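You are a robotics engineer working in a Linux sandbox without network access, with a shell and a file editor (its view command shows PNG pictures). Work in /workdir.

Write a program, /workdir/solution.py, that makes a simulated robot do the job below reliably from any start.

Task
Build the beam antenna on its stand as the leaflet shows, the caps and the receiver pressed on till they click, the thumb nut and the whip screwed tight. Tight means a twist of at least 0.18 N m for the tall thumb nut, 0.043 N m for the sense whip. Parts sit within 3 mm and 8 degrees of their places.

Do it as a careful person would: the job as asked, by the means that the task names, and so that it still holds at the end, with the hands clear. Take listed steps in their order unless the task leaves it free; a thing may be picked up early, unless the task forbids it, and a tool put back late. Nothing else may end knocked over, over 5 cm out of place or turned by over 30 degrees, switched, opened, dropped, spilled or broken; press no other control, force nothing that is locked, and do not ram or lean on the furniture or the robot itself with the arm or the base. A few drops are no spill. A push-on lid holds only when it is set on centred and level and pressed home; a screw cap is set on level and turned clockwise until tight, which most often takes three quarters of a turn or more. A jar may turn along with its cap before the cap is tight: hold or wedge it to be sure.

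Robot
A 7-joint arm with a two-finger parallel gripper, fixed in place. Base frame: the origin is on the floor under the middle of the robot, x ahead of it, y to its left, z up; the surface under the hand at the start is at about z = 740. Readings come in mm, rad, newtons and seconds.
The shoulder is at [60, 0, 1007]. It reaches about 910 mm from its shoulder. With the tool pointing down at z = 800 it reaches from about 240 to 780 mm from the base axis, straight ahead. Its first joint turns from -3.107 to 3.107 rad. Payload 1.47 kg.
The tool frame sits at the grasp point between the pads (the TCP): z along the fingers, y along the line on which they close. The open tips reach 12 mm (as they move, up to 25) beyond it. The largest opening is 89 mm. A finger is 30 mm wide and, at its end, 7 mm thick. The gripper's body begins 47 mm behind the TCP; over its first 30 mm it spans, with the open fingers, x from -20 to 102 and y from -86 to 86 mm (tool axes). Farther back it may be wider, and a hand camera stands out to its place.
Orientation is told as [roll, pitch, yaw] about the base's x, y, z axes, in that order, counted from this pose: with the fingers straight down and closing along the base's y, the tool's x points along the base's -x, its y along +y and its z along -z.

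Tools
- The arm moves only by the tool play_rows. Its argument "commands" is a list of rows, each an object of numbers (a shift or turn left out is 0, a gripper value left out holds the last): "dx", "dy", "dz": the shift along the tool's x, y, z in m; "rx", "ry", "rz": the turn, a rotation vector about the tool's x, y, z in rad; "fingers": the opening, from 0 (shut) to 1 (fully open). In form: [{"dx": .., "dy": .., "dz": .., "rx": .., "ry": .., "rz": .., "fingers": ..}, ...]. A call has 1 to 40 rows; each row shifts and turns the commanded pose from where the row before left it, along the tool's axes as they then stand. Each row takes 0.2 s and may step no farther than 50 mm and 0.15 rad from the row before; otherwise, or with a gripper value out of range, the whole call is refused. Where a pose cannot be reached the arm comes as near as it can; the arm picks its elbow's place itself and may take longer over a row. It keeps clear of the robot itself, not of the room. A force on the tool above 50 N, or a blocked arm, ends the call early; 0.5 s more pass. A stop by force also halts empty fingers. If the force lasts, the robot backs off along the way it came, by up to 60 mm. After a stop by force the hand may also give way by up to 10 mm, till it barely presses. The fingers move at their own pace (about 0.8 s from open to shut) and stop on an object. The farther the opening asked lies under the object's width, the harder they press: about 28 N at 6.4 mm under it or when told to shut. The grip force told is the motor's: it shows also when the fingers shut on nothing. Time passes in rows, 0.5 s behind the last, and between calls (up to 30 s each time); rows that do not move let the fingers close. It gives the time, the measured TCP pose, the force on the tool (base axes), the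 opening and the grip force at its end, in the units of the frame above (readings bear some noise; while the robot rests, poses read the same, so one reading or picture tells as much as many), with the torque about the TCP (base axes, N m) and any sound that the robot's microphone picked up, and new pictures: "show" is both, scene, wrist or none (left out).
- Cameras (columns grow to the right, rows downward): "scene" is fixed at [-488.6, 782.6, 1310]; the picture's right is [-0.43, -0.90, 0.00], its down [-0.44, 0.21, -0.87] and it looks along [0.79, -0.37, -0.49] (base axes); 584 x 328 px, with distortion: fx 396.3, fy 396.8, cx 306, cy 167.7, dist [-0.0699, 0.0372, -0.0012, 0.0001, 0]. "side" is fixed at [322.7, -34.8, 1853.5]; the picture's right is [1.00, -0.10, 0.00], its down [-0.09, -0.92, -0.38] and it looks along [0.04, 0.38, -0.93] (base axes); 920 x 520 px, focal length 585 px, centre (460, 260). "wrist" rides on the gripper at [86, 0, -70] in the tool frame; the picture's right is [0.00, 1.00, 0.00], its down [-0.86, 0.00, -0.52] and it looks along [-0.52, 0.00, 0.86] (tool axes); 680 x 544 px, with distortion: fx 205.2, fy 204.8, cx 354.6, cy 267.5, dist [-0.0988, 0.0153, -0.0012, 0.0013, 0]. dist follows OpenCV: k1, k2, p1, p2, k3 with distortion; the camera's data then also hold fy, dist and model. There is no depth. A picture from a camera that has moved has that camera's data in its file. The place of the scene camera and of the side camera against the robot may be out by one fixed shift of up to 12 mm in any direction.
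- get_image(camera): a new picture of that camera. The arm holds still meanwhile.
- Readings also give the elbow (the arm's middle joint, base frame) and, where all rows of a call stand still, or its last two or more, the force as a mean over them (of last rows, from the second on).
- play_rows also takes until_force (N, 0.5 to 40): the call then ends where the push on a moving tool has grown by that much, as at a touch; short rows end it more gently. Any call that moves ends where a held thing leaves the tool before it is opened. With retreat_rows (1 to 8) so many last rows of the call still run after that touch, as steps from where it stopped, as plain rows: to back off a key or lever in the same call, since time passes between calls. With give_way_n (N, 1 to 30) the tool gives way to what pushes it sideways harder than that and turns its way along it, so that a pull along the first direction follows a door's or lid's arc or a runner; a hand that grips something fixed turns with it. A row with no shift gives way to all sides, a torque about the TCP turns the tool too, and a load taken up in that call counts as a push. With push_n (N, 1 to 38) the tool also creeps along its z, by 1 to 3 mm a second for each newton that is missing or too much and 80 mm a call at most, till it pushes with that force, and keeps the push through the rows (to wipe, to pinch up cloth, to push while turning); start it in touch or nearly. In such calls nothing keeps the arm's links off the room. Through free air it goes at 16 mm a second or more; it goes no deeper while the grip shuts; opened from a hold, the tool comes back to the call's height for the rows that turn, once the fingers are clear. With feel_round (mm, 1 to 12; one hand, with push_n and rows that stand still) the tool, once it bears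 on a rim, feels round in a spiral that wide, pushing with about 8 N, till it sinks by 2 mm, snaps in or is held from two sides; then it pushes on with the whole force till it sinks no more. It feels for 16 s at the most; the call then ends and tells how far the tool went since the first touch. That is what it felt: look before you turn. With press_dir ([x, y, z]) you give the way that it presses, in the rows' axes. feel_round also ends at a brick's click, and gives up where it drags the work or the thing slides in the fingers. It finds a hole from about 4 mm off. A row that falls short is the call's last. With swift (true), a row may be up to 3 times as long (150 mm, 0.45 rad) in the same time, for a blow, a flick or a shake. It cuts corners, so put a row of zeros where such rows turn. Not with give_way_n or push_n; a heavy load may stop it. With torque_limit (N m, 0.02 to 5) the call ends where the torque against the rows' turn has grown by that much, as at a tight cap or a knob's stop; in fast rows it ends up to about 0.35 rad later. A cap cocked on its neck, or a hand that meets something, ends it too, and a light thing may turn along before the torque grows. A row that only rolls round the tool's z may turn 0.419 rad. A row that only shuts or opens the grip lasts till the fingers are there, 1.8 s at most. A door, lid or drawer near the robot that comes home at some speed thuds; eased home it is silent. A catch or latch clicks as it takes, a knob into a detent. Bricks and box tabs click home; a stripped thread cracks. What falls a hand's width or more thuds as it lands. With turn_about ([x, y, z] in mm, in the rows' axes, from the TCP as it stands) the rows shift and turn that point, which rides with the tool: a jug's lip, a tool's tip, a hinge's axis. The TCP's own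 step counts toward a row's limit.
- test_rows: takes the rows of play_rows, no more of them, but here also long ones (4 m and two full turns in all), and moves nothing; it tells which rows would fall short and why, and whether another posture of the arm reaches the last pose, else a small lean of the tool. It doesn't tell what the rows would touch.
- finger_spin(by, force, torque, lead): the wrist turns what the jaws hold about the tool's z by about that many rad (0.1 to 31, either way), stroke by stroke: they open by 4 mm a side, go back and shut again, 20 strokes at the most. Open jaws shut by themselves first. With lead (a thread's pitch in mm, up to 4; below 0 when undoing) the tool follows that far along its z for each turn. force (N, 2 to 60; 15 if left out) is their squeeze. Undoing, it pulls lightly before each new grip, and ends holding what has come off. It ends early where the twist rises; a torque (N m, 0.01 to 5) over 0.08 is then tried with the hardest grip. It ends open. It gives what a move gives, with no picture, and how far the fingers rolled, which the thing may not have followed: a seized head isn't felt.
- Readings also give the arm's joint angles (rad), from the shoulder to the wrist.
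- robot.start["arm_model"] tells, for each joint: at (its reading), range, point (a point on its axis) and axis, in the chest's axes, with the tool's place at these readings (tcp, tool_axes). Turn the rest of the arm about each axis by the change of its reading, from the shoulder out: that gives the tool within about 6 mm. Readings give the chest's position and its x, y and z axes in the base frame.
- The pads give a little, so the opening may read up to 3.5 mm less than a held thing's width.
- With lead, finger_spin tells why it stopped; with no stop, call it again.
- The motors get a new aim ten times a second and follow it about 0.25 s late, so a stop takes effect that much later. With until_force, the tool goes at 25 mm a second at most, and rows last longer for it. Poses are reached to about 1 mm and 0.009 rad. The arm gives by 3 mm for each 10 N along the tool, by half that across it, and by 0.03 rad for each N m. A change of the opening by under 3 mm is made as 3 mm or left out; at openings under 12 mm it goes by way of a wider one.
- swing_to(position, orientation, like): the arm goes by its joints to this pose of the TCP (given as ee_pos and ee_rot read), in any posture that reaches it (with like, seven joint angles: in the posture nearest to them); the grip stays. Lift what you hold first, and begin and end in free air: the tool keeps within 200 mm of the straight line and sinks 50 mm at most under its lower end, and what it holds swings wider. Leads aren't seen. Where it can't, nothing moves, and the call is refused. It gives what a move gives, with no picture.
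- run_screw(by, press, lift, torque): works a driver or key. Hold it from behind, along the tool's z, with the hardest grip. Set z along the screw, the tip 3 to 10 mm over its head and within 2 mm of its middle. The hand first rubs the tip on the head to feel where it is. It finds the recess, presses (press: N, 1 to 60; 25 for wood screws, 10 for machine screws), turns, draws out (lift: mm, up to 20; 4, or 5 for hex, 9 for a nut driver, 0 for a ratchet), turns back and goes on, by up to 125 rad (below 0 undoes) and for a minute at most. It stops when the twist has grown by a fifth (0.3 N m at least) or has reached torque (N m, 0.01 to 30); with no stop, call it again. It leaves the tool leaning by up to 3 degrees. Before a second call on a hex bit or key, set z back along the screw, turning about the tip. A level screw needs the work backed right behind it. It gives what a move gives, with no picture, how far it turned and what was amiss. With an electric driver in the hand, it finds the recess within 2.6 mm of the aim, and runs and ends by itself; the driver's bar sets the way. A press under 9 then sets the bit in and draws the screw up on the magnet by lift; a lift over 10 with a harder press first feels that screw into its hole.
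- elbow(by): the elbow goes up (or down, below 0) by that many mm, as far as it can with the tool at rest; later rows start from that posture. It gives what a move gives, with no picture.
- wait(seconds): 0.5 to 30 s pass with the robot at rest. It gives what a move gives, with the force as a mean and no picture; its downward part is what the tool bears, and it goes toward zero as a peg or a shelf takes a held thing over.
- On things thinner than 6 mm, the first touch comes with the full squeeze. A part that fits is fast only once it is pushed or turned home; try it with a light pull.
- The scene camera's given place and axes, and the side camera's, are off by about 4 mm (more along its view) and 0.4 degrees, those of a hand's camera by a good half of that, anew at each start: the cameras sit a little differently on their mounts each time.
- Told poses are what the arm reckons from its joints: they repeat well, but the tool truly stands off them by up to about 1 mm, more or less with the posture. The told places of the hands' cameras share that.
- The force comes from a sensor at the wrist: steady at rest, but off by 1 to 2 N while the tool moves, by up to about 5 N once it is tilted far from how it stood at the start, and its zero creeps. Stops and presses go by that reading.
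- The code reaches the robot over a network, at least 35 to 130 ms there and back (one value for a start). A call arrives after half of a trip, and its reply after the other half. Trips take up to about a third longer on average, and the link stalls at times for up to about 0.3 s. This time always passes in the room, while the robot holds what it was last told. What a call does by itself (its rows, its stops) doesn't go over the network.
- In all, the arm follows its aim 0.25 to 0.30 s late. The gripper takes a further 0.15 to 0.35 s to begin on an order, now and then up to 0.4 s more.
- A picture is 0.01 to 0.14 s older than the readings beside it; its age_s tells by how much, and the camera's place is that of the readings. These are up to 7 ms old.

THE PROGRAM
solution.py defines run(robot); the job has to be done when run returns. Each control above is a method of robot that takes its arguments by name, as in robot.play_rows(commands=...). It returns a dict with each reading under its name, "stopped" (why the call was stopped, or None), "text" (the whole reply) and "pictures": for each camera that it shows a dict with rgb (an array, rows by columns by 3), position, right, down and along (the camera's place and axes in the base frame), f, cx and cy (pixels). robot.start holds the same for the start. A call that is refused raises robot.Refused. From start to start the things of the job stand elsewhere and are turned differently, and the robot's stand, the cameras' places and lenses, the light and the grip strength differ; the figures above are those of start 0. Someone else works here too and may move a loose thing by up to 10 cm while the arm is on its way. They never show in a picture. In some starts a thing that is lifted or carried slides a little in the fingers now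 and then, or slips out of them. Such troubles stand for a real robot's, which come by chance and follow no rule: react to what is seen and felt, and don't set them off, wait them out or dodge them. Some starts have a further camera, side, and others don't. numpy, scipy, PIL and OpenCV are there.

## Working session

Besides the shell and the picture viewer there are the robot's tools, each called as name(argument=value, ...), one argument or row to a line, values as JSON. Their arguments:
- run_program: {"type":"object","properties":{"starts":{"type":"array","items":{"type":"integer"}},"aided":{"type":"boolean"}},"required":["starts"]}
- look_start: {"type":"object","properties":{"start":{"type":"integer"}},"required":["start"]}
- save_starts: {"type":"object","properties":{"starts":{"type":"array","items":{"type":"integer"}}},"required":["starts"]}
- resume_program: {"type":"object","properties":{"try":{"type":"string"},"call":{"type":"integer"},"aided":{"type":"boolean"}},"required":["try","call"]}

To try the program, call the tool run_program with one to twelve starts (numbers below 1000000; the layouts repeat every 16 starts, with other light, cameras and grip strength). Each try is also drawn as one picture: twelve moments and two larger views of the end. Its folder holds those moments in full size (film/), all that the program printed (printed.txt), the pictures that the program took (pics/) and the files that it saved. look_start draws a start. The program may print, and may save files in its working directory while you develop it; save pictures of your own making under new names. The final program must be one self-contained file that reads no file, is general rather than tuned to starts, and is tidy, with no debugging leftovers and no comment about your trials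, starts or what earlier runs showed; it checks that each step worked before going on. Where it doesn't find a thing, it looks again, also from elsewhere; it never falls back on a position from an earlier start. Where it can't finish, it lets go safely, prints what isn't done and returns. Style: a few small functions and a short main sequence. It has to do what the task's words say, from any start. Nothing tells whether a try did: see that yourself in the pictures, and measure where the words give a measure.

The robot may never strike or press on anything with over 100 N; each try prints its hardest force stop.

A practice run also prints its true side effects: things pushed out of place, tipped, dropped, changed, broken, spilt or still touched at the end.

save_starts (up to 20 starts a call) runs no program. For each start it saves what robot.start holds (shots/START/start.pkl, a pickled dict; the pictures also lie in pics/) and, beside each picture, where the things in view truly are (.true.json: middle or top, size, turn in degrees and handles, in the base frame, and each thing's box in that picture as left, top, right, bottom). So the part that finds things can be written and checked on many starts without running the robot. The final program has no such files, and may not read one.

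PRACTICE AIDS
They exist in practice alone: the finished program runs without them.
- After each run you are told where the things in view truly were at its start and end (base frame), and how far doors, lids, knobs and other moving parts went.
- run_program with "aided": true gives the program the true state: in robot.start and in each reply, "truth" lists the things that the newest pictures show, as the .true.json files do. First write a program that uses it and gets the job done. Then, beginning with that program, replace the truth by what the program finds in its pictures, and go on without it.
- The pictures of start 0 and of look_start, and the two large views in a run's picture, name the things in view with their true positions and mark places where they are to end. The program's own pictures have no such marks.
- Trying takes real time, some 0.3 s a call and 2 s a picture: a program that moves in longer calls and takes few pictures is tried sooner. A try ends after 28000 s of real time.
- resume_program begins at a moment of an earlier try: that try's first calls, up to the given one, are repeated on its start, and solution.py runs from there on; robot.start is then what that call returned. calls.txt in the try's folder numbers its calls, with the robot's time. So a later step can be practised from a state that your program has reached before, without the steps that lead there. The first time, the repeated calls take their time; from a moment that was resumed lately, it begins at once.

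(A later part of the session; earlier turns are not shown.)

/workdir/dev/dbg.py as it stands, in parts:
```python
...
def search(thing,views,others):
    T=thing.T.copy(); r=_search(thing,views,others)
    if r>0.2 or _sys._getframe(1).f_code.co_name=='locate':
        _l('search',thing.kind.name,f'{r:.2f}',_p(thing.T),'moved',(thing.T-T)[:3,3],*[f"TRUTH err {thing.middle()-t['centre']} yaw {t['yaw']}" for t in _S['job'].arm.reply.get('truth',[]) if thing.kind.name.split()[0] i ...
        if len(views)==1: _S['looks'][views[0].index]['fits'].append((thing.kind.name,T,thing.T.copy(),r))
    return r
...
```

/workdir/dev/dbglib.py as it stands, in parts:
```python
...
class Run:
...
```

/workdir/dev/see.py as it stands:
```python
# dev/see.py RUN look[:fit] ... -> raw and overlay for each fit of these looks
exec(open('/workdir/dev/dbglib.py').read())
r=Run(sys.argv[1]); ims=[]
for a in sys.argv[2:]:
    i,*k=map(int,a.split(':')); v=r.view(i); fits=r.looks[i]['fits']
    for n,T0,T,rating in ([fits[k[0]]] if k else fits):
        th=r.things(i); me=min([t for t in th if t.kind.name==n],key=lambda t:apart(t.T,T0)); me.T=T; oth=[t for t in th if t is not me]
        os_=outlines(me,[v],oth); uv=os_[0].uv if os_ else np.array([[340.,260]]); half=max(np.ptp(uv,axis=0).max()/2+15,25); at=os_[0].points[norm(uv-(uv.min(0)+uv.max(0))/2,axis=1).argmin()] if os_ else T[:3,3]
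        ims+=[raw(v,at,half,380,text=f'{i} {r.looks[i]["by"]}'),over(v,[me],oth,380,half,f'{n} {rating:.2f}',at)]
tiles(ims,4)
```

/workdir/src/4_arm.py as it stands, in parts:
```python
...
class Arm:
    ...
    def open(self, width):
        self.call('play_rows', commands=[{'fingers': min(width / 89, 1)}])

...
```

```bash
cd /workdir; cat > /tmp/lk.py <<'E'
exec(open('/workdir/dev/dbglib.py').read())
r=Run(sys.argv[1])
for i,l in enumerate(r.looks):
    print(i,l.get('call'),l['by'],[(f[0],round(f[3],2)) for f in l['fits']][:3], list(l.keys()) if i==0 else '')
E
python3 /tmp/lk.py 046_start94 | tail -60; cat dev/dbg.py; cat src/4_arm*; cat src/5_plan*
```

```text
43 241 inspect [('stand', np.float64(0.51)), ('thumb nut', np.float64(0.73))] 
44 245 locate [('blue element', np.float64(0.78))] 
45 256 carry [('blue element', np.float64(0.7)), ('stand', np.float64(0.63))] 
46 261 inspect [('stand', np.float64(0.59)), ('blue element', np.float64(0.81))] 
47 267 locate [('red element', np.float64(0.79))] 
48 280 carry [('red element', np.float64(0.71)), ('stand', np.float64(0.64))] 
49 285 inspect [('stand', np.float64(0.59)), ('red element', np.float64(0.8))] 
50 290 locate [('orange element', np.float64(0.74))] 
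51 299 carry [('orange element', np.float64(0.67)), ('stand', np.float64(0.57))] 
52 305 inspect [('stand', np.float64(0.59)), ('orange element', np.float64(0.79))] 
53 310 locate [('yellow element', np.float64(0.67))] 
54 319 carry [('yellow element', np.float64(0.68)), ('stand', np.float64(0.52))] 
55 325 inspect [('stand', np.float64(0.62)), ('yellow element', np.float64(0.76))] 
56 330 locate [('green element', np.float64(0.68))] 
57 339 carry [('green element', np.float64(0.68)), ('stand', np.float64(0.64))] 
58 344 inspect [('stand', np.float64(0.65)), ('green element', np.float64(0.79))] 
59 349 locate [('purple element', np.float64(0.76))] 
60 359 carry [('purple element', np.float64(0.69)), ('stand', np.float64(0.75))] 
61 364 inspect [('stand', np.float64(0.65)), ('purple element', np.float64(0.76))] 
62 369 locate [('cap', np.float64(0.74))] 
63 380 carry [('cap', np.float64(0.17)), ('stand', np.float64(0.57))] 
64 394 inspect [('stand', np.float64(0.62)), ('cap', np.float64(0.34))] 
65 399 locate [('cap', np.float64(0.64))] 
66 410 carry [('cap', np.float64(0.34)), ('stand', np.float64(0.65))] 
67 424 inspect [('stand', np.float64(0.65)), ('cap', np.float64(0.4))] 
68 429 locate [('cap', np.float64(0.73))] 
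69 439 carry [('cap', np.float64(0.34)), ('stand', np.float64(0.56))] 
70 454 inspect [('stand', np.float64(0.64)), ('cap', np.float64(0.41))] 
71 459 locate [('cap', np.float64(0.72))] 
72 468 carry [('cap', 0.0)] 
73 474 look_round [] 
74 476 look_round [] 
75 478 look_round [] 
76 480 look_round [] 
77 482 look_round [] 
78 484 look_closely [] 
79 486 look_closely [] 
80 488 look_closely [] 
81 491 look_closely [] 
82 493 look_closely [] 
83 495 look_closely [] 
84 500 locate [('cap', np.float64(0.72))] 
85 511 carry [('cap', np.float64(0.01))] 
86 520 locate [('cap', np.float64(0.67))] 
87 529 carry [('cap', np.float64(0.54))] 
88 537 locate [('cap', np.float64(0.73))] 
89 547 carry [('cap', np.float64(0.55)), ('stand', np.float64(0.58))] 
90 567 inspect [('stand', np.float64(0.63)), ('cap', np.float64(0.37))] 
91 572 locate [('cap', np.float64(0.67))] 
92 582 carry [('cap', np.float64(0.3)), ('stand', np.float64(0.63))] 
93 596 inspect [('stand', np.float64(0.61)), ('cap', np.float64(0.44))] 
94 601 locate [('cap', np.float64(0.64))] 
95 611 carry [('cap', np.float64(0.27)), ('stand', np.float64(0.64))] 
96 628 inspect [('stand', np.float64(0.61)), ('cap', np.float64(0.47))] 
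97 634 locate [('receiver', np.float64(0.53))] 
98 645 carry [('receiver', np.float64(0.34)), ('stand', np.float64(0.59))] 
99 702 inspect [('stand', np.float64(0.55)), ('receiver', np.float64(0.6))] 
100 718 locate [('whip', np.float64(0.86))] 
101 727 carry [('whip', np.float64(0.65)), ('stand', np.float64(0.54))] 
102 739 inspect [('stand', np.float64(0.63)), ('whip', np.float64(0.7))] 
# ---- development hooks
import pickle as _pk, time as _tm, sys as _sys, base64 as _b64, traceback as _tb
np.set_printoptions(precision=2,suppress=True,linewidth=200)
_S=dict(calls=0,job=None,looks=[],depth=0,t=0,marks=[],quiet=0); _log=open('log.txt','w'); RESUME=None; STOP_AFTER=None
KINDS={x.name:x for x in [ROBOT,STAND,BOOM,HOLDER,LEAFLET,*ELEMENTS,RECEIVER,CAP,NUT,WHIP]}
def _l(*a): print(f"{_S['calls']:4d} {_S['t']:6.1f}",'  '*_S['depth'],*a,file=_log,flush=True)
def _p(T): return f"[{T[0,3]:.1f} {T[1,3]:.1f} {T[2,3]:.1f}] y{bearing(T[:,0]):.1f} t{np.degrees(np.arccos(np.clip(T[2,2],-1,1))):.1f}"
def _state(j): return dict(things=[(t.kind.name,t.T.copy()) for t in j.things],left=len(j.steps),antenna=j.antenna is not None,offset=j.arm.camera.offset.copy(),table=j.arm.camera.table,aim=j.arm.aim,rounds=j.rounds,surface=None if j.table is None else j.table[ConvexHull(j.table[:,:2]).vertices],held=j.things.index(j.held) if j.held in j.things else None,grip=j.plan.grip if j.plan else None)
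_call=Arm.call
def _c(self,control,**a):
    _S['calls']+=1; before=self.reply
    try: _call(self,control,**a)
    finally:
        r=self.reply; _S['t']=r.get('time_s',0)
        ex=[x for x in r['text'].split('\n') if x.startswith(('stopped','heard','fingers rolled','strokes','fell','row')) or 'short' in x] if r is not before else ['REFUSED']
        what=control[:5]+(f" n{len(a['commands'])}" if 'commands' in a else '')+(f" F{a['until_force']}" if 'until_force' in a else '')+(' look' if 'show' in a else '')+(f" o{a['commands'][0]['fingers']*89:.0f}" if 'commands' in a and 'fingers' in a['commands'][0] else '')
        _l('.',what,_p(self.T@DOWN),'F',np.array(r['force']),'o',r['opening'],r['finger_force'],*( [np.array(r['joint angles'])] if control=='swing_to' else []),*[e[:70] for e in ex])
Arm.call=_c
_look=Arm.look
def _k(self):
    v=_look(self); r=dict(self.reply); r['pictures']={'wrist':{k:x for k,x in r['pictures']['wrist'].items() if k!='rgb'}}
    v.index=len(_S['looks']); _S['looks'].append(dict(reply=r,call=_S['calls'],state=_state(_S['job']),fits=[],by=_sys._getframe(1).f_code.co_name)); _l('look',v.index); return v
Arm.look=_k
_fit=fit
def fit(thing,views,others,*a,**k):
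    T=thing.T.copy(); r=_fit(thing,views,others,*a,**k); by=_sys._getframe(1).f_code.co_name
    if by=='fit_antenna': by=_sys._getframe(2).f_code.co_name
    if by not in ('search','candidates','<listcomp>','<lambda>'):
        d=(thing.T-T)[:3,3]; tr=''
        for t in _S['job'].arm.reply.get('truth',[]) if len(views)==1 else []:
            c=apply(thing.T,(thing.corners.min(0)+thing.corners.max(0))/2)
            if thing.kind.name.split()[0] in t['name'] and norm((c-t['centre'])[:2])<25 and thing.kind is not STAND: tr=f"TRUTH err {c-t['centre']} yaw {t['yaw']} tilt {t.get('tilt')}"
        _l('fit',by,thing.kind.name,f'{r:.2f}',_p(thing.T),'moved',d,f'turned {np.degrees(norm(twist(T,thing.T))):.1f}',tr)
        if len(views)==1: _S['looks'][views[0].index]['fits'].append((thing.kind.name,T,thing.T.copy(),r))
    return r
_cands=Map.candidates
def _cd(self,kind,ways,count):
    out=list(_cands(self,kind,ways,count))
    _l('cands',kind.name,*[f'{r:.2f}:{_p(t.T)}' for r,t in sorted(out,key=lambda e:-e[0])[:count]]); return out
Map.candidates=_cd
def _wrap(name):
    f=globals()[name]
    def g(job,*a,**k):
        _S['job']=job; t=_tm.process_time()
        _l(name.upper(),*[x.kind.name+_p(x.T) for x in a if isinstance(x,Thing)],*([job.steps[0][0].name] if name=='mount_next' else []))
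        if name in ('mount_next','lay_out'):
            _S['marks'].append((name,_S['calls'],_state(job)))
            if name=='mount_next' and STOP_AFTER is not None and 16-len(job.steps)>=STOP_AFTER: raise KeyboardInterrupt
        _S['depth']+=1
        try:
            r=f(job,*a,**k)
            if name=='grasp': _l('plan width',job.plan.width,'grip',_p(job.plan.grip@DOWN),'target',_p(job.plan.target))
            if name=='survey': _l('offset',job.arm.camera.offset*[1,1,1,100,100,100],'missing',[x.name for x in job.missing()]); [_l(x.kind.name,_p(x.T)) for x in job.things]
            return r
        except Setback as e:
            if not hasattr(e,'seen'): e.seen=1; _l('SETBACK',e); e.args=(f"[call {_S['calls']} {name} step {16-len(job.steps)}] {e}"[:160],)
            raise
        finally: _S['depth']-=1
    globals()[name]=g
for _n in 'look_round look_closely review study study_stand survey locate grasp carry release draw_out restage make_ready lay_out insert press screw squeeze inspect mount_next let_go'.split(): _wrap(_n)
_init=Job.__init__
def _i(self,robot):
    _S['job']=self
    if RESUME:
        st=_pk.loads(_b64.b64decode(RESUME)); robot.start.update(st['start']); _S['calls']=st['calls']
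    _init(self,robot); _S['start']={k:robot.start[k] for k in ('arm_model','chest position','chest axes')}
    if RESUME:
        self.things=[Thing(KINDS[n],T) for n,T in st['things']]; self.steps=list(STEPS[16-st['left']:]); self.rounds=st['rounds']; self.table=st['surface']
        self.antenna=[t for t in self.things if t.kind is STAND][0]; self.antenna.add([s.moved(seat) for k,seat in STEPS[:16-st['left']] for s in k.solids])
        self.arm.camera.offset,self.arm.camera.table,self.arm.aim=st['offset'],st['table'],st['aim']
        for n in ('survey',)+(('lay_out',) if st['name']!='lay_out' else ()):
            def once(job,n=n,f=globals()[n]): globals()[n]=f
            globals()[n]=once
Job.__init__=_i
_run=run
def run(robot):
    t=_tm.time()
    try: _run(robot)
    except KeyboardInterrupt: pass
    except Exception: print(_tb.format_exc()[-900:]); _l(_tb.format_exc())
    finally:
        _pk.dump(dict(looks=_S['looks'],marks=_S['marks'],start=_S['start'],end=_state(_S['job'])),open('dbg.pkl','wb'))
        print(f"calls {_S['calls']} looks {len(_S['looks'])} sim {_S['t']:.0f}s real {_tm.time()-t:.0f}s cpu {_tm.process_time():.0f}s")
_search=search
def search(thing,views,others):
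    T=thing.T.copy(); r=_search(thing,views,others)
    if r>0.2 or _sys._getframe(1).f_code.co_name=='locate':
        _l('search',thing.kind.name,f'{r:.2f}',_p(thing.T),'moved',(thing.T-T)[:3,3],*[f"TRUTH err {thing.middle()-t['centre']} yaw {t['yaw']}" for t in _S['job'].arm.reply.get('truth',[]) if thing.kind.name.split()[0] in t['name'] and norm((thing.middle()-t['centre'])[:2])<15])
        if len(views)==1: _S['looks'][views[0].index]['fits'].append((thing.kind.name,T,thing.T.copy(),r))
    return r
_propped=propped
def propped(kind,views,place,known):
    r=_propped(kind,views,place,known); _l('propped',kind.name,*[_p(t.T) for t in r]); return r
# ---------------------------------------------------------------- moving

CARRY = TABLE + 135                         # how high the hand and its load travel
STRIDE = 80                                 # a load is swung only so far at a time, which keeps it slow
DOWN = turn(X, 180)                         # fingers down, camera ahead


@lru_cache
def hand_points(opening):
    boxes = hand_boxes(opening)
    return np.vstack([cloud(boxes[:6], 5), cloud(boxes[6:], 12)])


def lifted(T, points):
    """The pose raised so that the points it carries clear the carrying height."""
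    return shift(z=max(0, CARRY - apply(T, points)[:, 2].min())) @ T


class Relief:
    """How high the things stand over each 2 mm cell of the table."""

    def __init__(self, things):
        self.cells = grid((350, 100), 800, 2, TABLE)
        self.heights = {0: np.float32(self.cells[..., 2])}
        for thing in things:
            corners = apply(thing.T, thing.corners)
            v, u = self.index(corners)
            window = np.s_[v.min():v.max() + 1, u.min():u.max() + 1]
            self.heights[0][window] = np.maximum(self.heights[0][window], from_above([thing], self.cells[window])[0])

    def index(self, points):
        u, v = np.clip(((points - self.cells[0, 0])[:, :2] / 2).round().astype(int), 0, len(self.cells) - 1).T
        return v, u

    def clearance(self, points, margin):
        """How high the lowest of the points is over all that lies within the margin around it."""
        if margin not in self.heights:
            self.heights[margin] = cv2.dilate(self.heights[0], np.ones((margin + 1, margin + 1), np.uint8))
        return (points[:, 2] - self.heights[margin][self.index(points)]).min()

    def top(self, points, margin):
        """How high over the table anything stands within the margin around the points."""
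        return -self.clearance(points * [1, 1, 0] + TABLE * Z, margin)


class Linkage:
    """The arm's joints: where they put the tool, and how they reach a pose."""
    UPPER, FORE, CRANK, TOOL = 297.67, 351.16, 76, 246.8      # link lengths
    UPPER_BEND, ELBOW_BEND = 0.1773, 0.3998                   # angles built into the links
    LEG = (1.1,) * 6 + (2.3,)                                 # how far each joint may turn in one swing

    def __init__(self, start):
        model, chest = start['arm_model'], pose(start['chest position'], np.transpose(start['chest axes']))
        self.at, (self.low, self.high) = np.array(model['at']), np.transpose(model['range'])
        self.pivots, self.axes = apply(chest, model['point']), model['axis'] @ chest[:3, :3].T
        self.tool = chest @ pose(model['tcp'], np.transpose(model['tool_axes']))

    def place(self, q):
        """The tool's pose and points along the forearm and wrist, for the given joint angles."""
        T, pivots = np.eye(4), []
        for pivot, axis, angle in zip(self.pivots, self.axes, np.degrees(q - self.at)):
            pivots.append(apply(T, pivot))
            T = T @ pose(pivot) @ turn(axis, angle) @ pose(-pivot)
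        return T @ self.tool, np.vstack([np.linspace(pivots[3], pivots[4], 6), pivots[6]])

    def solve(self, T, q7):
        """Joint angles, elbow up, for each roll of the tool; they hold where the returned misfit is zero."""
        R, crank = T[:3, :3], np.outer(np.cos(q7), T[:3, 0]) - np.outer(np.sin(q7), T[:3, 1])
        wrist, hinge = T[:3, 3] - self.TOOL * R[:, 2] - self.CRANK * crank - self.pivots[0], np.cross(crank, R[:, 2])
        cosine = ((wrist ** 2).sum(1) - self.UPPER ** 2 - self.FORE ** 2) / (2 * self.UPPER * self.FORE)
        q1, bend = np.arctan2(wrist[:, 1], wrist[:, 0]), np.arccos(np.clip(cosine, -1, 1))
        q2 = (np.arctan2(norm(wrist[:, :2], axis=1), wrist[:, 2]) - self.UPPER_BEND
              - np.arctan2(self.FORE * np.sin(bend), self.UPPER + self.FORE * np.cos(bend)))
        q4 = bend + self.ELBOW_BEND
        fore = np.c_[np.sin(q2 + q4) * np.cos(q1), np.sin(q2 + q4) * np.sin(q1), np.cos(q2 + q4)]
        side = np.c_[-np.sin(q1), np.cos(q1), 0 * q1]
        q5 = np.arctan2((np.cross(side, hinge) * fore).sum(1), (side * hinge).sum(1))
        q6 = np.arctan2((np.cross(fore, R[:, 2]) * hinge).sum(1), fore @ R[:, 2])
        return np.c_[q1, q2, 0 * q1, q4, q5, q6, q7], (hinge * fore).sum(1)

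    def postures(self, T, spare):
        """The joint angles that reach a pose; with spare, only those that keep well off the limits."""
        rolls, room = np.linspace(-3, 3, 61), 0.04 + 0.08 * spare
        misfit = self.solve(T, rolls)[1]
        i = np.nonzero(misfit[:-1] * misfit[1:] <= 0)[0]
        q = self.solve(T, rolls[i] + 0.1 * misfit[i] / (misfit[i] - misfit[i + 1] + 1e-12))[0]
        return q[((q > self.low + room) & (q < self.high - room)).all(1) & (q[:, 3] > self.ELBOW_BEND + 2 * room)]

    def clearance(self, q, relief, points):
        """How far the arm and the points that ride on its tool stay over the things."""
        T, forearm = self.place(q)
        return min(relief.clearance(apply(T, points), 20), relief.clearance(forearm, 50) - 55)
< truncated lines 246-248 >
...siest posture from which the tool can come straight down to a pose."""
        def strain(low, top):
            return 0.06 * top[6] ** 2 + 0.1 * top[4] ** 2 + max(-top[5], 0) + 0.15 / (low[3] - self.ELBOW_BEND) ** 2

        options = [(strain(q, top), top)
                   for q in self.postures(T, spare) if relief.clearance(self.place(q)[1], 50) > 72 + 16 * spare
                   for top in self.postures(lifted(T, points), spare)
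                   if abs(top - q).max() < 1.1 - 0.3 * spare and self.clearance(top, relief, points) > 10 + 10 * spare]
        return min(options, key=lambda option: option[0], default=(np.inf, None))

    def legs(self, a, b, stride):
        """Postures from one to another, one swing apart; in each the tool goes no farther than the stride."""
        way = [self.place(q)[0] for q in np.linspace(a, b, 6)]
        count = max((abs(b - a) / self.LEG).max(), sum(map(apart, way, way[1:])) / stride)
        return list(np.linspace(a, b, int(np.ceil(count - 1e-3)) + 1)[1:])

    def route(self, start, end, relief, points, stride):
        """Postures to pass through, with the shoulder raised on the way as far as it takes to clear all things."""
        for lifts in sorted(product((0, 0.25, 0.5), repeat=2), key=sum):
            stops = [start, start - lifts[0] * np.eye(7)[1], end - lifts[1] * np.eye(7)[1], end]
            stretches = list(zip(stops, stops[1:]))
            if all(self.clearance(q, relief, points) > 5 for a, b in stretches for q in np.linspace(a, b, 16)[1:]):
                return [q for a, b in stretches for q in self.legs(a, b, stride)][:-1] + [end]
        raise Setback('there is no clear way for the arm')


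class Arm:
    """The robot, with the pose it was last sent to (aim) and the pose it reads (T)."""

    def __init__(self, robot):
        self.robot, self.linkage, self.camera = robot, Linkage(robot.start), Camera()
        self.reply, self.T = robot.start, tool_pose(robot.start)
        self.aim = self.T

    def call(self, control, **arguments):
        try:
            self.reply = getattr(self.robot, control)(**arguments)
        except self.robot.Refused as refusal:
            raise Refusal(str(refusal))
        self.T = tool_pose(self.reply)
        stop = self.reply['stopped']
        if stop and 'asked' not in stop:
            self.aim = self.T
            raise Setback(stop)

    def told(self, words):
        return words in self.reply['text']

    def follow(self, poses, **options):
        steps = [np.r_[(inv(A) @ B)[:3, 3] / 1000, twist(A, B)] for A, B in zip([self.aim, *poses], poses)]
        rows = [dict(zip(('dx', 'dy', 'dz', 'rx', 'ry', 'rz'), step.tolist())) for step in steps]
        self.call('play_rows', commands=rows, **options)

    def move(self, T, step=30, touch=None):
        """Goes straight to a pose, or till it feels the force of touch; tells whether it felt that."""
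        way, spin = T[:3, 3] - self.aim[:3, 3], twist(self.aim, T)
        n = int(np.clip(np.ceil(max(norm(way) / step, norm(spin) / 0.1)), 1, 40))
        poses = [pose(way * i / n) @ self.aim @ pose(axes=Rotation.from_rotvec(spin * i / n).as_matrix())
                 for i in range(1, n + 1)]
        self.follow(poses, **({'until_force': touch} if touch else {}))
        felt = bool(self.reply['stopped'])
        self.aim = pose(way * ((self.T - T)[:3, 3] @ way) / (way @ way)) @ T if felt else T
        return felt

    def feel(self, T, step, touch):
        """Goes to a pose by touch, trying on once if it is stopped well short; tells how far short it stays."""
        if self.move(T, step, touch) and apart(self.aim, T) > 5:
            self.move(T, 2, touch)
        return apart(self.aim, T)

    def swing(self, T, posture):
        """Goes to a pose by the joints; where the robot finds no way by itself, it is led along by rows."""
        angles = Rotation.from_matrix(T[:3, :3] * [-1, 1, -1]).as_euler('xyz')
        try:
            self.call('swing_to', position=T[:3, 3].tolist(), orientation=angles.tolist(), like=posture.tolist())
        except Refusal:
            passed = np.linspace(self.reply['joint angles'], posture, 40)[1:]
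            self.follow([self.linkage.place(q)[0] for q in passed] + [T])
        self.aim = T

    def rise(self, points):
        if apart(lifted(self.aim, points), self.aim) > 1:
            self.move(lifted(self.aim, points))

    def travel(self, T, relief, points):
        """Goes up to the carrying height, and along at that height till it is over a pose."""
        self.rise(points)
        end = self.linkage.posture(T, relief, points, spare=False)[1]
        if end is None:
            raise Setback('a place is out of reach')
        stride = STRIDE if self.reply['finger_force'] > 8 else np.inf
        for q in self.linkage.route(np.array(self.reply['joint angles']), end, relief, points, stride):
            self.swing(lifted(T, points) if q is end else self.linkage.place(q)[0], q)

    def open(self, width):
        self.call('play_rows', commands=[{'fingers': min(width / 89, 1)}])

    def holds(self, width):
        return -3.5 < self.reply['opening'] - width < 2.5 and self.reply['finger_force'] > 8

    def look(self):
        self.call('play_rows', commands=[{}], show='wrist')
        return View(self.camera, self.reply)

# ---------------------------------------------------------------- planning

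SLACK = 14                                  # how much wider than a part the fingers open to take it
PADS = np.array(list(product((0, 4, -4, 8, -8, 11.5, -11.5), (0,), (8, 6.5, 5, 3))))    # the fingertips from a hold


@dataclass
class Plan:
    grip: np.ndarray        # the tool's pose in the part's frame
    width: float
    target: np.ndarray      # where the part is to go
    gap: float = 0          # how high over the target the fingers have to let go of it


def opening_hand(width):
    """Points that fill the hand as it opens from a hold, or shuts on it."""
    return np.vstack([hand_points(width + 3), hand_points(width + SLACK)])


def pad_places(start, end, width, mounting, squat):
    """Shifts of the pads over a hold that keep the hand off the table at both ends: cost, shift and gap, best first."""
    shifts = PADS - fingertip(width) * Z
    room, spare = ((opening_hand(width) @ T[2, :3]).min() + T[2, 3] - TABLE + shifts @ T[2, :3] for T in (start, end))
    cost, gap = (PADS[:, 0] / 10) ** 2 + ((8 - PADS[:, 2]) / 6) ** 2, np.maximum(1 - spare, 0)
    fitting = (room > 1) & (cost < 0.65 if mounting else gap <= 14 * squat)
    cost += 0.4 * np.maximum(2.9 - room, 0) + 2 * (gap > 0) + gap / 6
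    return [(cost[i], shifts[i], gap[i]) for i in np.argsort(cost, kind='stable') if fitting[i]]


def grips(arm, part, targets, mounting):
    """Ways to hold a part that suit the targets, handiest first: awkwardness, grip, width, pad places and targets."""
    kind, found, squat = part.kind, [], apply(targets[0], part.corners)[:, 2].max() < TABLE + 27
    holds = [(0, *hold) for hold in kind.holds] + [(1.5, *hold) for hold in kind.corner_holds if not mounting]
    for (weakness, point, axis, width), sign in product(holds, (1, -1)):
        across = sign * part.T[:3, :3] @ axis
        if abs(across[2]) < (0.25 if weakness else 0.12):
            ahead = np.cross(Z, across) / norm(across[:2])
            level = inv(part.T) @ pose(apply(part.T, point), np.c_[ahead, across, np.cross(ahead, across)])
            ends = np.array(targets) @ turn(Z, -bearing(axis) * kind.round)
            for pitch in np.arange(-75, 76, 7.5):
                grip = level @ turn(Y, pitch)
                tilt = np.degrees(np.arccos(np.clip(-ends[0, 2] @ grip[:, 2], -1, 1)))
                if tilt < 4 + (kind.lean if mounting else max(62, abs(pitch))):
                    cost = weakness + (pitch / 45) ** 2 + (tilt / 45) ** 2 + 0.2 * norm(twist(arm.T, part.T @ grip))
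                    places = pad_places(part.T @ grip, ends[0] @ grip, width, mounting, squat)
                    found += [(cost, grip, width, places, ends)] if places else []
    return sorted(found, key=lambda way: way[0] + way[3][0][0])


def best_pads(part, grip, width, places, target, relief):
    """The best of the pad places at which the hand touches nothing at either end: its cost and plan."""
    best, points = (np.inf, None), opening_hand(width)
    for cost, slide, gap in places:
        if cost < best[0]:
            plan = Plan(grip @ pose(slide), width, target, gap)
            hand, there = apply(part.T @ plan.grip, points), shift(z=gap) @ target @ plan.grip
            if (relief.clearance(hand, 2) > 1 and relief.clearance(apply(there, hand_points(width + 8)), 0) > 0.5
                    and not part.touches(hand, 0.8)):
                best = min(best, (cost + 0.6 * (relief.clearance(hand, 6) < 1), plan), key=lambda entry: entry[0])
    return best


def in_reach(arm, part, plan, relief):
    load = np.vstack([hand_points(plan.width + SLACK), part.body(inv(plan.grip))])
    return all(arm.linkage.posture(T @ plan.grip, relief, load, spare=0.4)[1] is not None
               for T in (part.T, plan.target))


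def plan_move(arm, part, targets, relief, mounting=False):
    """The best way to take a part and bring it to one of the targets, which differ only in their heading."""
    known, least, best = {}, np.inf, None

    def strain(T, width):
        key = tuple(np.round(T[:3] * [20, 20, 20, 0.1]).flat)
        if key not in known:
            known[key] = arm.linkage.posture(T @ shift(z=5 - fingertip(width)), relief, hand_points(width + SLACK))[0]
        return known[key]

    for cost, grip, width, places, ends in grips(arm, part, targets, mounting):
        if cost + places[0][0] + 0.1 < least and (cost := cost + strain(part.T @ grip, width)) + places[0][0] < least:
            strains = [strain(end @ grip, width) for end in ends]
            for i in np.argsort(strains)[:3]:
                if cost + strains[i] + places[0][0] < least:
                    extra, plan = best_pads(part, grip, width, places, ends[i], relief)
                    if cost + strains[i] + extra < least and in_reach(arm, part, plan, relief):
                        least, best = cost + strains[i] + extra, plan
    return best


def headings(place, rest=np.eye(4), step=30):
    return [place @ turn(Z, a) @ rest for a in range(0, 360, step)]


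def seatings(kind, seat):
    """The poses in which a part may sit on its seat."""
    return headings(seat, step=30 if kind.round else 180 if kind in ELEMENTS else 360)


def free_spots(part, table, taken):
    """Roomy places among the given points of the table, best first: near the part, handy, and far from the edges."""
    cells, (v, u) = taken.cells[..., :2], taken.index(table)
    inside = cv2.fillConvexPoly(np.zeros(cells.shape[:2], np.uint8), cv2.convexHull(np.int32(np.c_[u, v])), 1)
    room, rim = (2 * cv2.distanceTransform(np.uint8(mask), cv2.DIST_L2, 3)
                 for mask in (taken.heights[0] == TABLE, inside))
    worth = np.minimum(room, 75) + np.minimum(rim, 160) / 4 - norm(cells - part.T[:2, 3], axis=2) / 25
    worth = (200 + worth - ((norm(cells, axis=2) - 520) / 45) ** 2) * (rim > 8) * (room > 32)
    for _ in range(16):
        v, u = np.unravel_index(worth.argmax(), worth.shape)
        if worth[v, u] > 0:
            yield pose(taken.cells[v, u])
        cv2.circle(worth, (int(u), int(v)), 25, 0, -1)


def plan_staging(arm, part, relief, table, taken, rest, suits):
    """Poses on one free spot, resting in the given way, that suit what comes next and that the part can be put in."""
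    for spot in free_spots(part, table, taken):
        poses = [T for T in headings(spot, rest) if taken.top(part.body(T), 20) == 0]
        if poses and plan_move(arm, part, poses, relief):
            if part.kind.round and rest[2, 2] == 1:
                poses = poses if suits(poses[0]) else []
            else:
                poses = [T for T in poses if suits(T)]
            if poses and plan_move(arm, part, poses, relief):
                return poses
    return None


def covered(part, T, relief):
    """Whether something would hang over a part or close beside it."""
    return relief.clearance(part.body(T), 12) < -48


def trapped(part, relief):
    """Whether something is in the way of lifting a part; its very ends may lean against a thing."""
    return relief.clearance(0.93 * part.body(part.T) + 0.07 * part.middle(), 0) < -25


def taken_anyhow(part):
    """A part with holds from all sides at its two ends, into which the fingers will turn it as they shut."""
    body, size, holds = part.body(np.eye(4)), np.ptp(part.corners, axis=0), list(part.kind.corner_holds)
    for sign, angle in product((1, -1), range(0, 180, 15)):
        end = apply(inv(part.T), part.middle()) + sign * (size.max() / 2 - 8) * np.eye(3)[size.argmax()]
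        axis, near = turn(Z, angle)[:3, 0] @ part.T[:3, :3], body[norm(body - end, axis=1) < 24] - end
        holds.append((end, axis, round(2 * abs(near @ axis).max())))
    return Thing(replace(part.kind, corner_holds=holds), part.T)


def plan_drawing_out(arm, part, others, margin):
    """A hold that the hand can slide into from the side, and the place in the open to which it slides back."""
    relief, bare = Relief(others), Relief([])
    if relief.top(part.body(part.T), 30) == 0:
        return None
    for _, grip, width, places, _ in grips(arm, taken_anyhow(part), [part.T], False):
        plan = best_pads(part, grip, width, places, part.T, bare)[1]
        for sign in (1, -1) if plan else ():
            hand = apply(part.T @ plan.grip, hand_points(width + SLACK))
            load = np.vstack([hand, part.body(shift(z=3) @ part.T)])
            for way in np.outer(sign * np.arange(0, 240, 10), np.cross(Z, (part.T @ grip)[:3, 1])):
                if part.touches(hand + way, 0.8) or any(other.touches(load + way, 2) for other in others):
                    break
                plan.target = pose(way) @ part.T
                if way.any() and relief.clearance(load + way, margin) > 0 and in_reach(arm, part, plan, relief):
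                    return plan
    return None


def plan_squeeze(arm, antenna, others):
    """A nearly level pose with one finger over the receiver and one under the boom, and the pose to come in from."""
    around, relief, hand = Relief(others), Relief([antenna, *others]), hand_points(72)
    for yaw, dip in product((10, 18, 25), (12, 16, 20)):
        tips = antenna.T @ shift(SOCKET + 13, 0, 77) @ turn(Z, -yaw) @ turn(X, -90 - dip) @ turn(Z, 180)
        T = tips @ shift(z=-fingertip(56))
        before = T @ shift(z=-50)
        if (min(around.clearance(apply(T, hand), 6), relief.clearance(apply(before, hand), 6)) > 3
                and np.isfinite(arm.linkage.posture(before, relief, hand)[0])):
            return T, before
    raise Setback('there is no room to press the receiver on')
```

```bash
cd /workdir; python3 dev/see.py 046_start94 71 84 86 88 89 90 91 93
```

```text
(no output)
```

View /tmp/v.png

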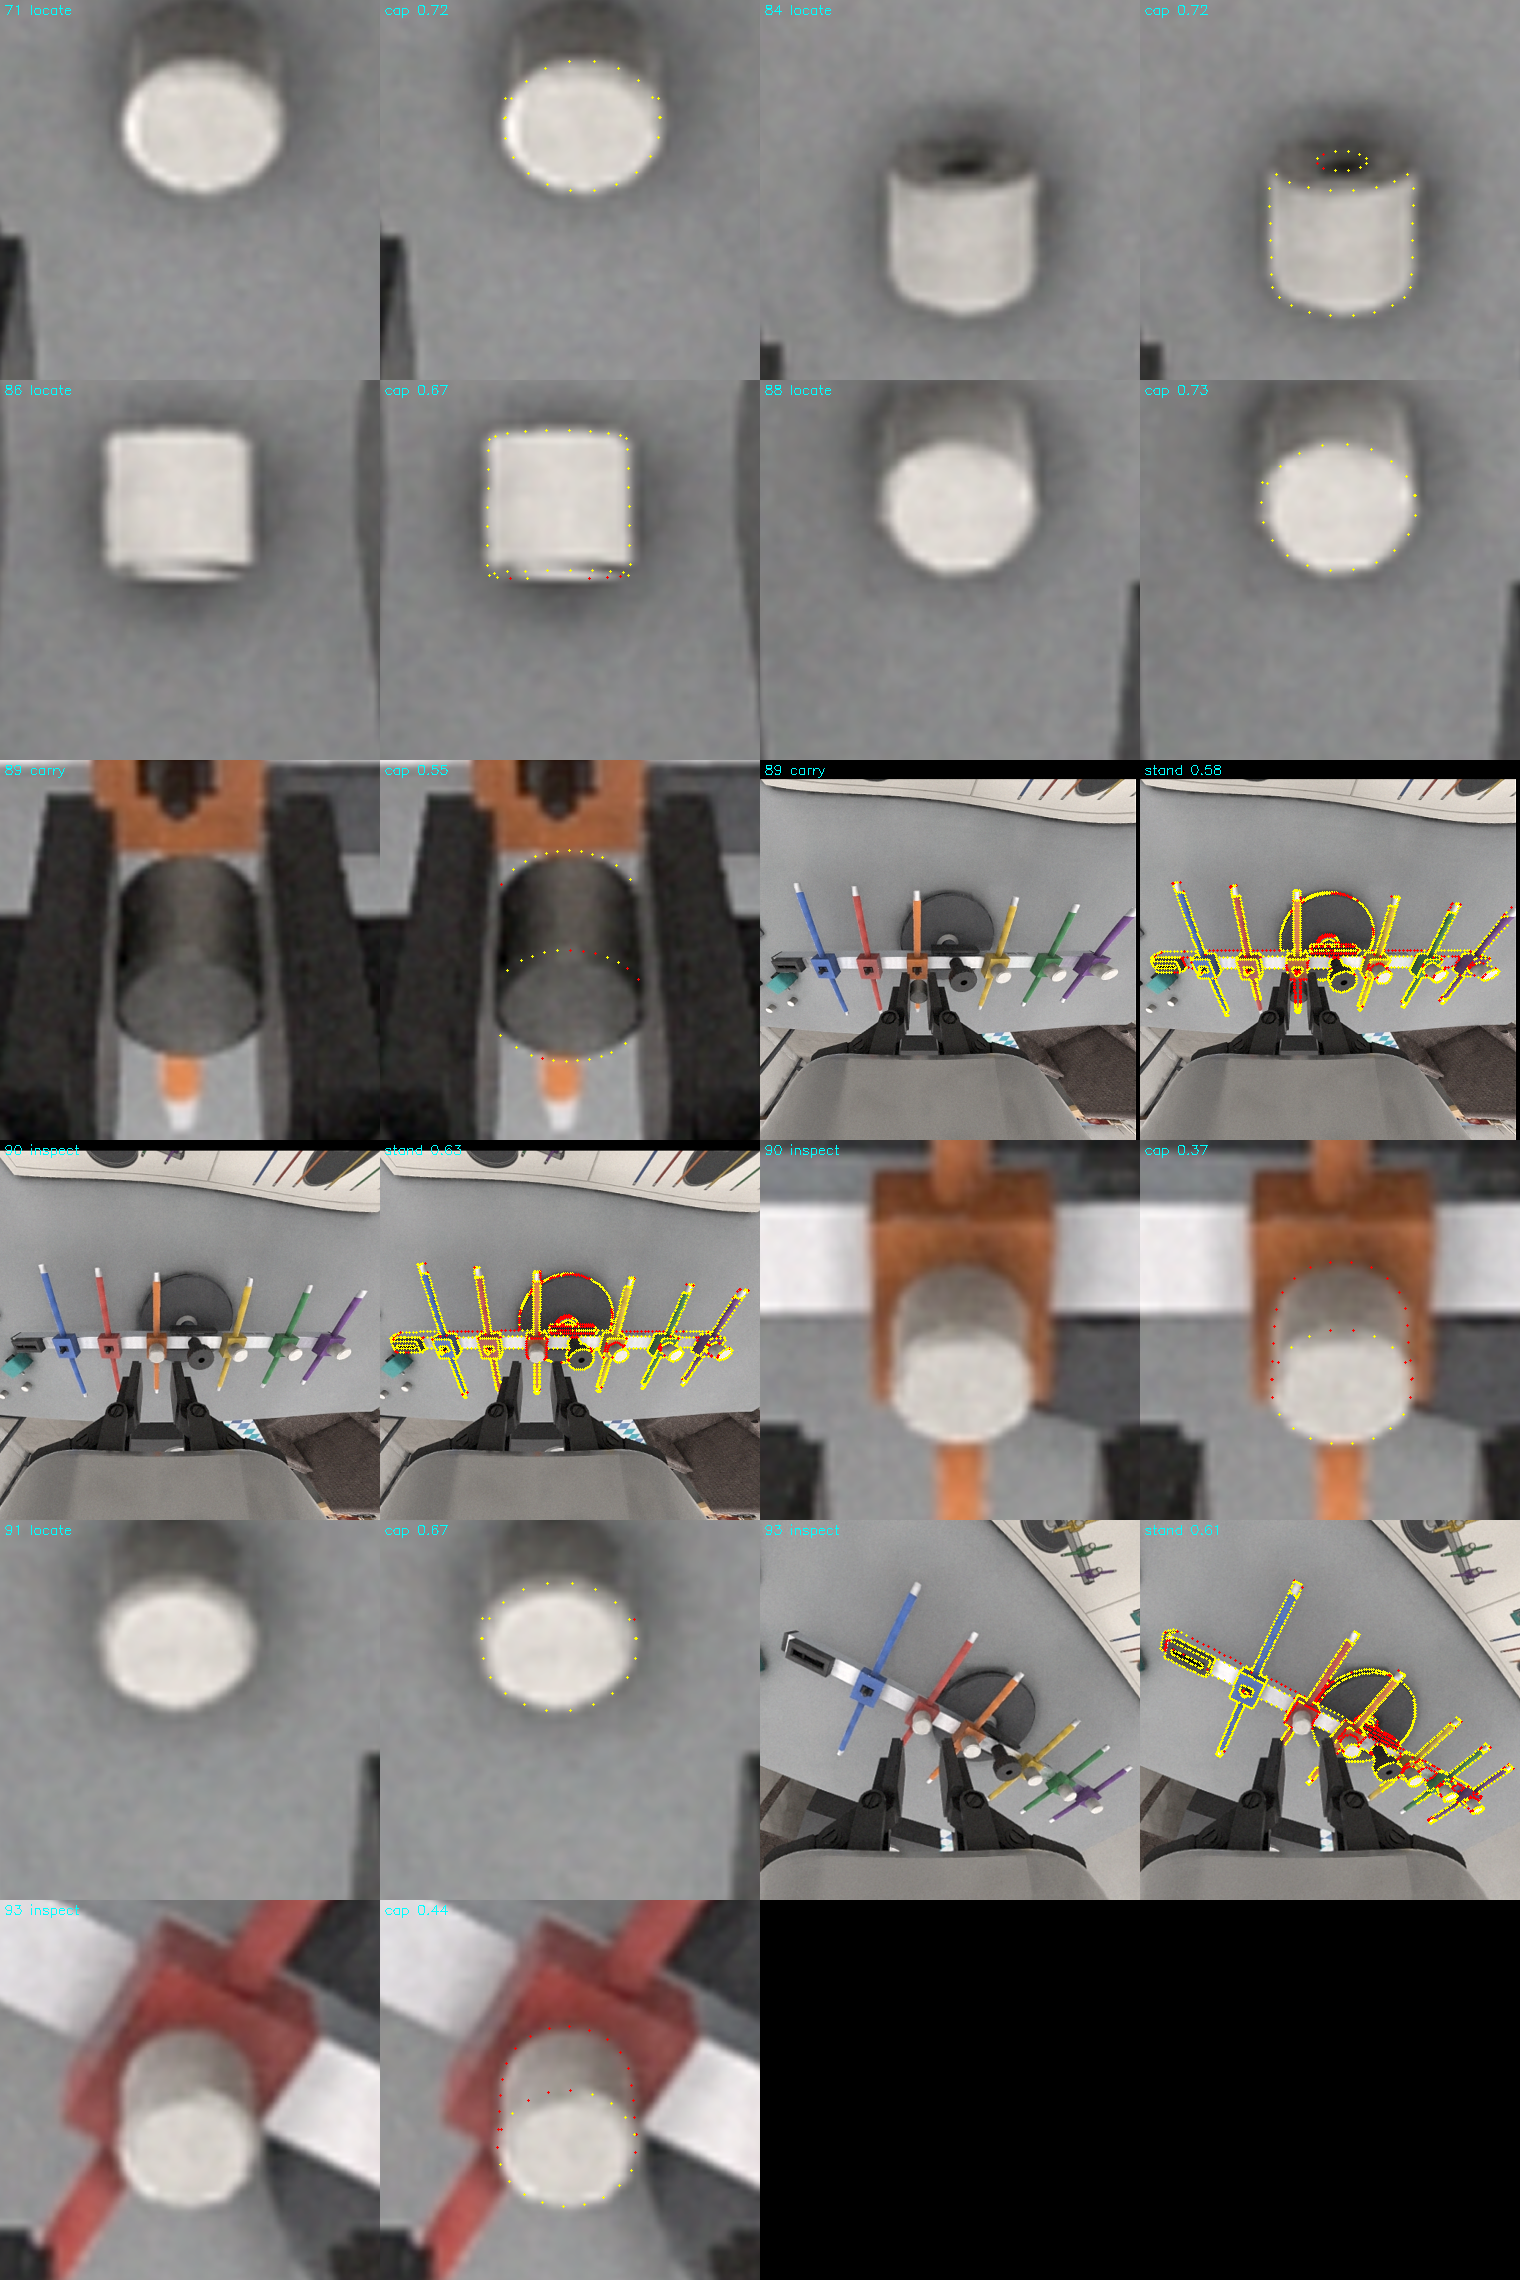

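```bash
cd /workdir; cat > /tmp/pr.py <<'E'
import glob,re,numpy as np
rows=[]
for f in sorted(glob.glob('/workdir/runs/04[0-9]*/log.txt')+glob.glob('/workdir/runs/039*/log.txt')):
    L=open(f).read().split('\n')
    for i,l in enumerate(L):
        if l.strip().endswith('PRESS'):
            prev=[x for x in L[max(0,i-12):i] if ' . ' in x][-1]
            z=float(re.search(r'\[(\S+) (\S+) (\S+)\]',prev).group(3))
            j=i+1; seg=[]
            while j<len(L) and 'RELEASE' not in L[j] and 'SETBACK' not in L[j]: seg.append(L[j]); j+=1
            snap=[x for x in seg if 'snap' in x]
            F=[float(re.search(r'F \[\s*(\S+)\s+(\S+)\s+(\S+?)\s*\]',x).group(3)) for x in seg if ' . ' in x]
            zs=[float(re.search(r'\[(\S+) (\S+) (\S+)\]',x).group(3)) for x in seg if ' . ' in x]
            rows.append((f.split('/')[-2],l.split()[0],z-25-820,bool(snap),max(F),min(zs)-845,len(F)))
a=np.array([r[2] for r in rows]); print(len(rows),np.percentile(a,[0,1,5,25,50,75,95,100]).round(1))
print('snap force',np.percentile([r[4] for r in rows if r[3]],[0,5,50,95,100]), 'steps',np.percentile([r[6] for r in rows if r[3]],[0,5,50,95,100]))
for r in rows:
    if not r[3] or r[2]<3.2 or r[2]>8 or r[4]>13: print(r[0],r[1],np.round(r[2:],1))
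E
python3 /tmp/pr.py; python3 dev/summ.py 046 2>&1 | tail -40
```

```text
342 [-0.1  3.1  3.6  4.3  5.1  5.5  8.4 10.2]
snap force [ 7.5  8.2  9.3 10.5 13.3] steps [ 8.  9. 10. 17. 20.]
039_start23 351 [ 8.4  1.   9.8  3.2 20. ]
039_start23 415 [ 5.4  1.  13.3  4.4  9. ]
039_start26 411 [ 8.4  1.  10.3  3.2 17. ]
039_start26 507 [ 8.9  1.  10.   4.8 17. ]
039_start27 524 [ 8.9  1.   9.3  3.9 16. ]
039_start27 613 [ 9.   1.   9.4  4.2 19. ]
039_start29 423 [ 9.4  1.   9.   4.4 16. ]
039_start29 456 [10.1  1.   9.9  4.  18. ]
039_start29 491 [ 9.3  1.   9.5  4.2 19. ]
040_start20 659 [ 8.8  1.   9.6  4.3 20. ]
040_start20 807 [ 9.1  1.   9.4  3.8 19. ]
041_start25 599 [ 5.2  0.  15.2  1.  21. ]
041_start35 386 [ 8.5  1.  10.4  3.2 19. ]
041_start38 820 [ 9.3  1.  10.2  3.6 19. ]
042_start53 472 [ 9.9  1.  10.   3.7 18. ]
042_start57 295 [ 3.1  1.  10.2  2.2 11. ]
042_start59 411 [ 9.2  1.   8.8  4.1 17. ]
043_start62 377 [ 9.1  1.   9.3  4.2 16. ]
043_start64 405 [ 1.9  1.   8.4  0.6 12. ]
043_start68 299 [ 3.1  1.   9.1  2.1 11. ]
043_start70 448 [ 8.7  1.   9.1  4.1 19. ]
045_start75 447 [10.2  1.   9.5  4.3 18. ]
045_start75 481 [ 9.8  1.   9.2  3.7 17. ]
045_start82 409 [ 8.7  1.   8.9  3.7 18. ]
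046_start94 549 [-0.1  0.  20.1 -0.3 15. ]
046_start84 restaged 9 snapN 10,8,8,5,8,8 ['snap55.6'] tq 4 retries {'yellow@318': 2} carr:0.23(cap@544) inseA:0.51(stand@228) inspA:0.52(stand@581) insp:0.29(cap@408)
046_start85 restaged 8 snapN 9,9,10,9,9,10 ['thud@175', 'thud@219', 'snap55.7'] tq 4 retries {'green@393': 2} carr:-0.02(cap@74) inseA:0.46(stand@730) inspA:0.53(stand@705) insp:0.37(cap@615)
046_start86 restaged 7 snapN 9,8,10,9,8,7 ['snap56.0'] tq 4 retries {'blue@198': 2} carr:0.14(cap@69) inseA:0.48(stand@510) inspA:0.52(stand@198) insp:0.33(cap@344)
046_start87 restaged 8 snapN 9,10,9,9,8,9 ['snap55.5'] tq 4 retries {'orange@265': 2} carr:0.21(cap@450) inseA:0.46(stand@301) inspA:0.49(stand@225) insp:0.33(cap@376)
046_start88 restaged 8 snapN 10,9,9,8,9,8 ['snap55.6'] tq 4 retries {} carr:-0.07(cap@73) inseA:0.49(stand@304) inspA:0.46(stand@224) insp:0.35(cap@436)
046_start89 restaged 7 snapN 8,11,7,8,9,8 ['snap55.6'] tq 4 retries {'purple@288': 2} carr:0.17(cap@357) inseA:0.49(stand@265) inspA:0.51(stand@183) insp:0.28(cap@341)
046_start90 restaged 11 snapN 9,9,9,10,8,9 ['snap55.5'] tq 4 retries {'red@285': 2, 'orange@305': 2} carr:0.18(cap@131) inseA:0.46(stand@249) inspA:0.57(stand@265) insp:0.28(cap@538)
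046_start91 restaged 8 snapN 10,8,9,9,8,8 ['thud@104', 'thud@296', 'snap55.8'] tq 4 retries {'cap@500': 3} carr:0.20(cap@485) inseA:0.47(stand@222) inspA:0.51(stand@238) insp:0.36(cap@534)
046_start92 restaged 5 snapN 9,8,8,9,9,9 ['snap55.6'] tq 4 retries {'red@178': 2, 'green@244': 2, 'purple@263': 4} carr:0.23(cap@422) inseA:0.51(stand@239) inspA:0.54(stand@487) insp:0.28(cap@318)
046_start93 restaged 7 snapN 9,8,9,10,9,9 ['snap55.5'] tq 4 retries {'receiver@508': 3} carr:0.24(cap@347) inseA:0.51(stand@558) inspA:0.55(stand@206) insp:0.26(cap@362)
046_start94 restaged 10 snapN 10,10,9,-,9,9 ['snap55.7'] tq 4 retries {'orange@285': 2, 'yellow@305': 2, 'receiver@628': 27} carr:0.00(cap@468) inseA:0.52(stand@225) inspA:0.51(stand@241) insp:0.34(cap@394)
046_start95 restaged 8 snapN 9,9,9,8,8,9 ['snap55.5'] tq 4 retries {'blue@216': 2} carr:0.20(cap@390) inseA:0.44(stand@542) inspA:0.50(stand@547) insp:0.40(cap@373)
```

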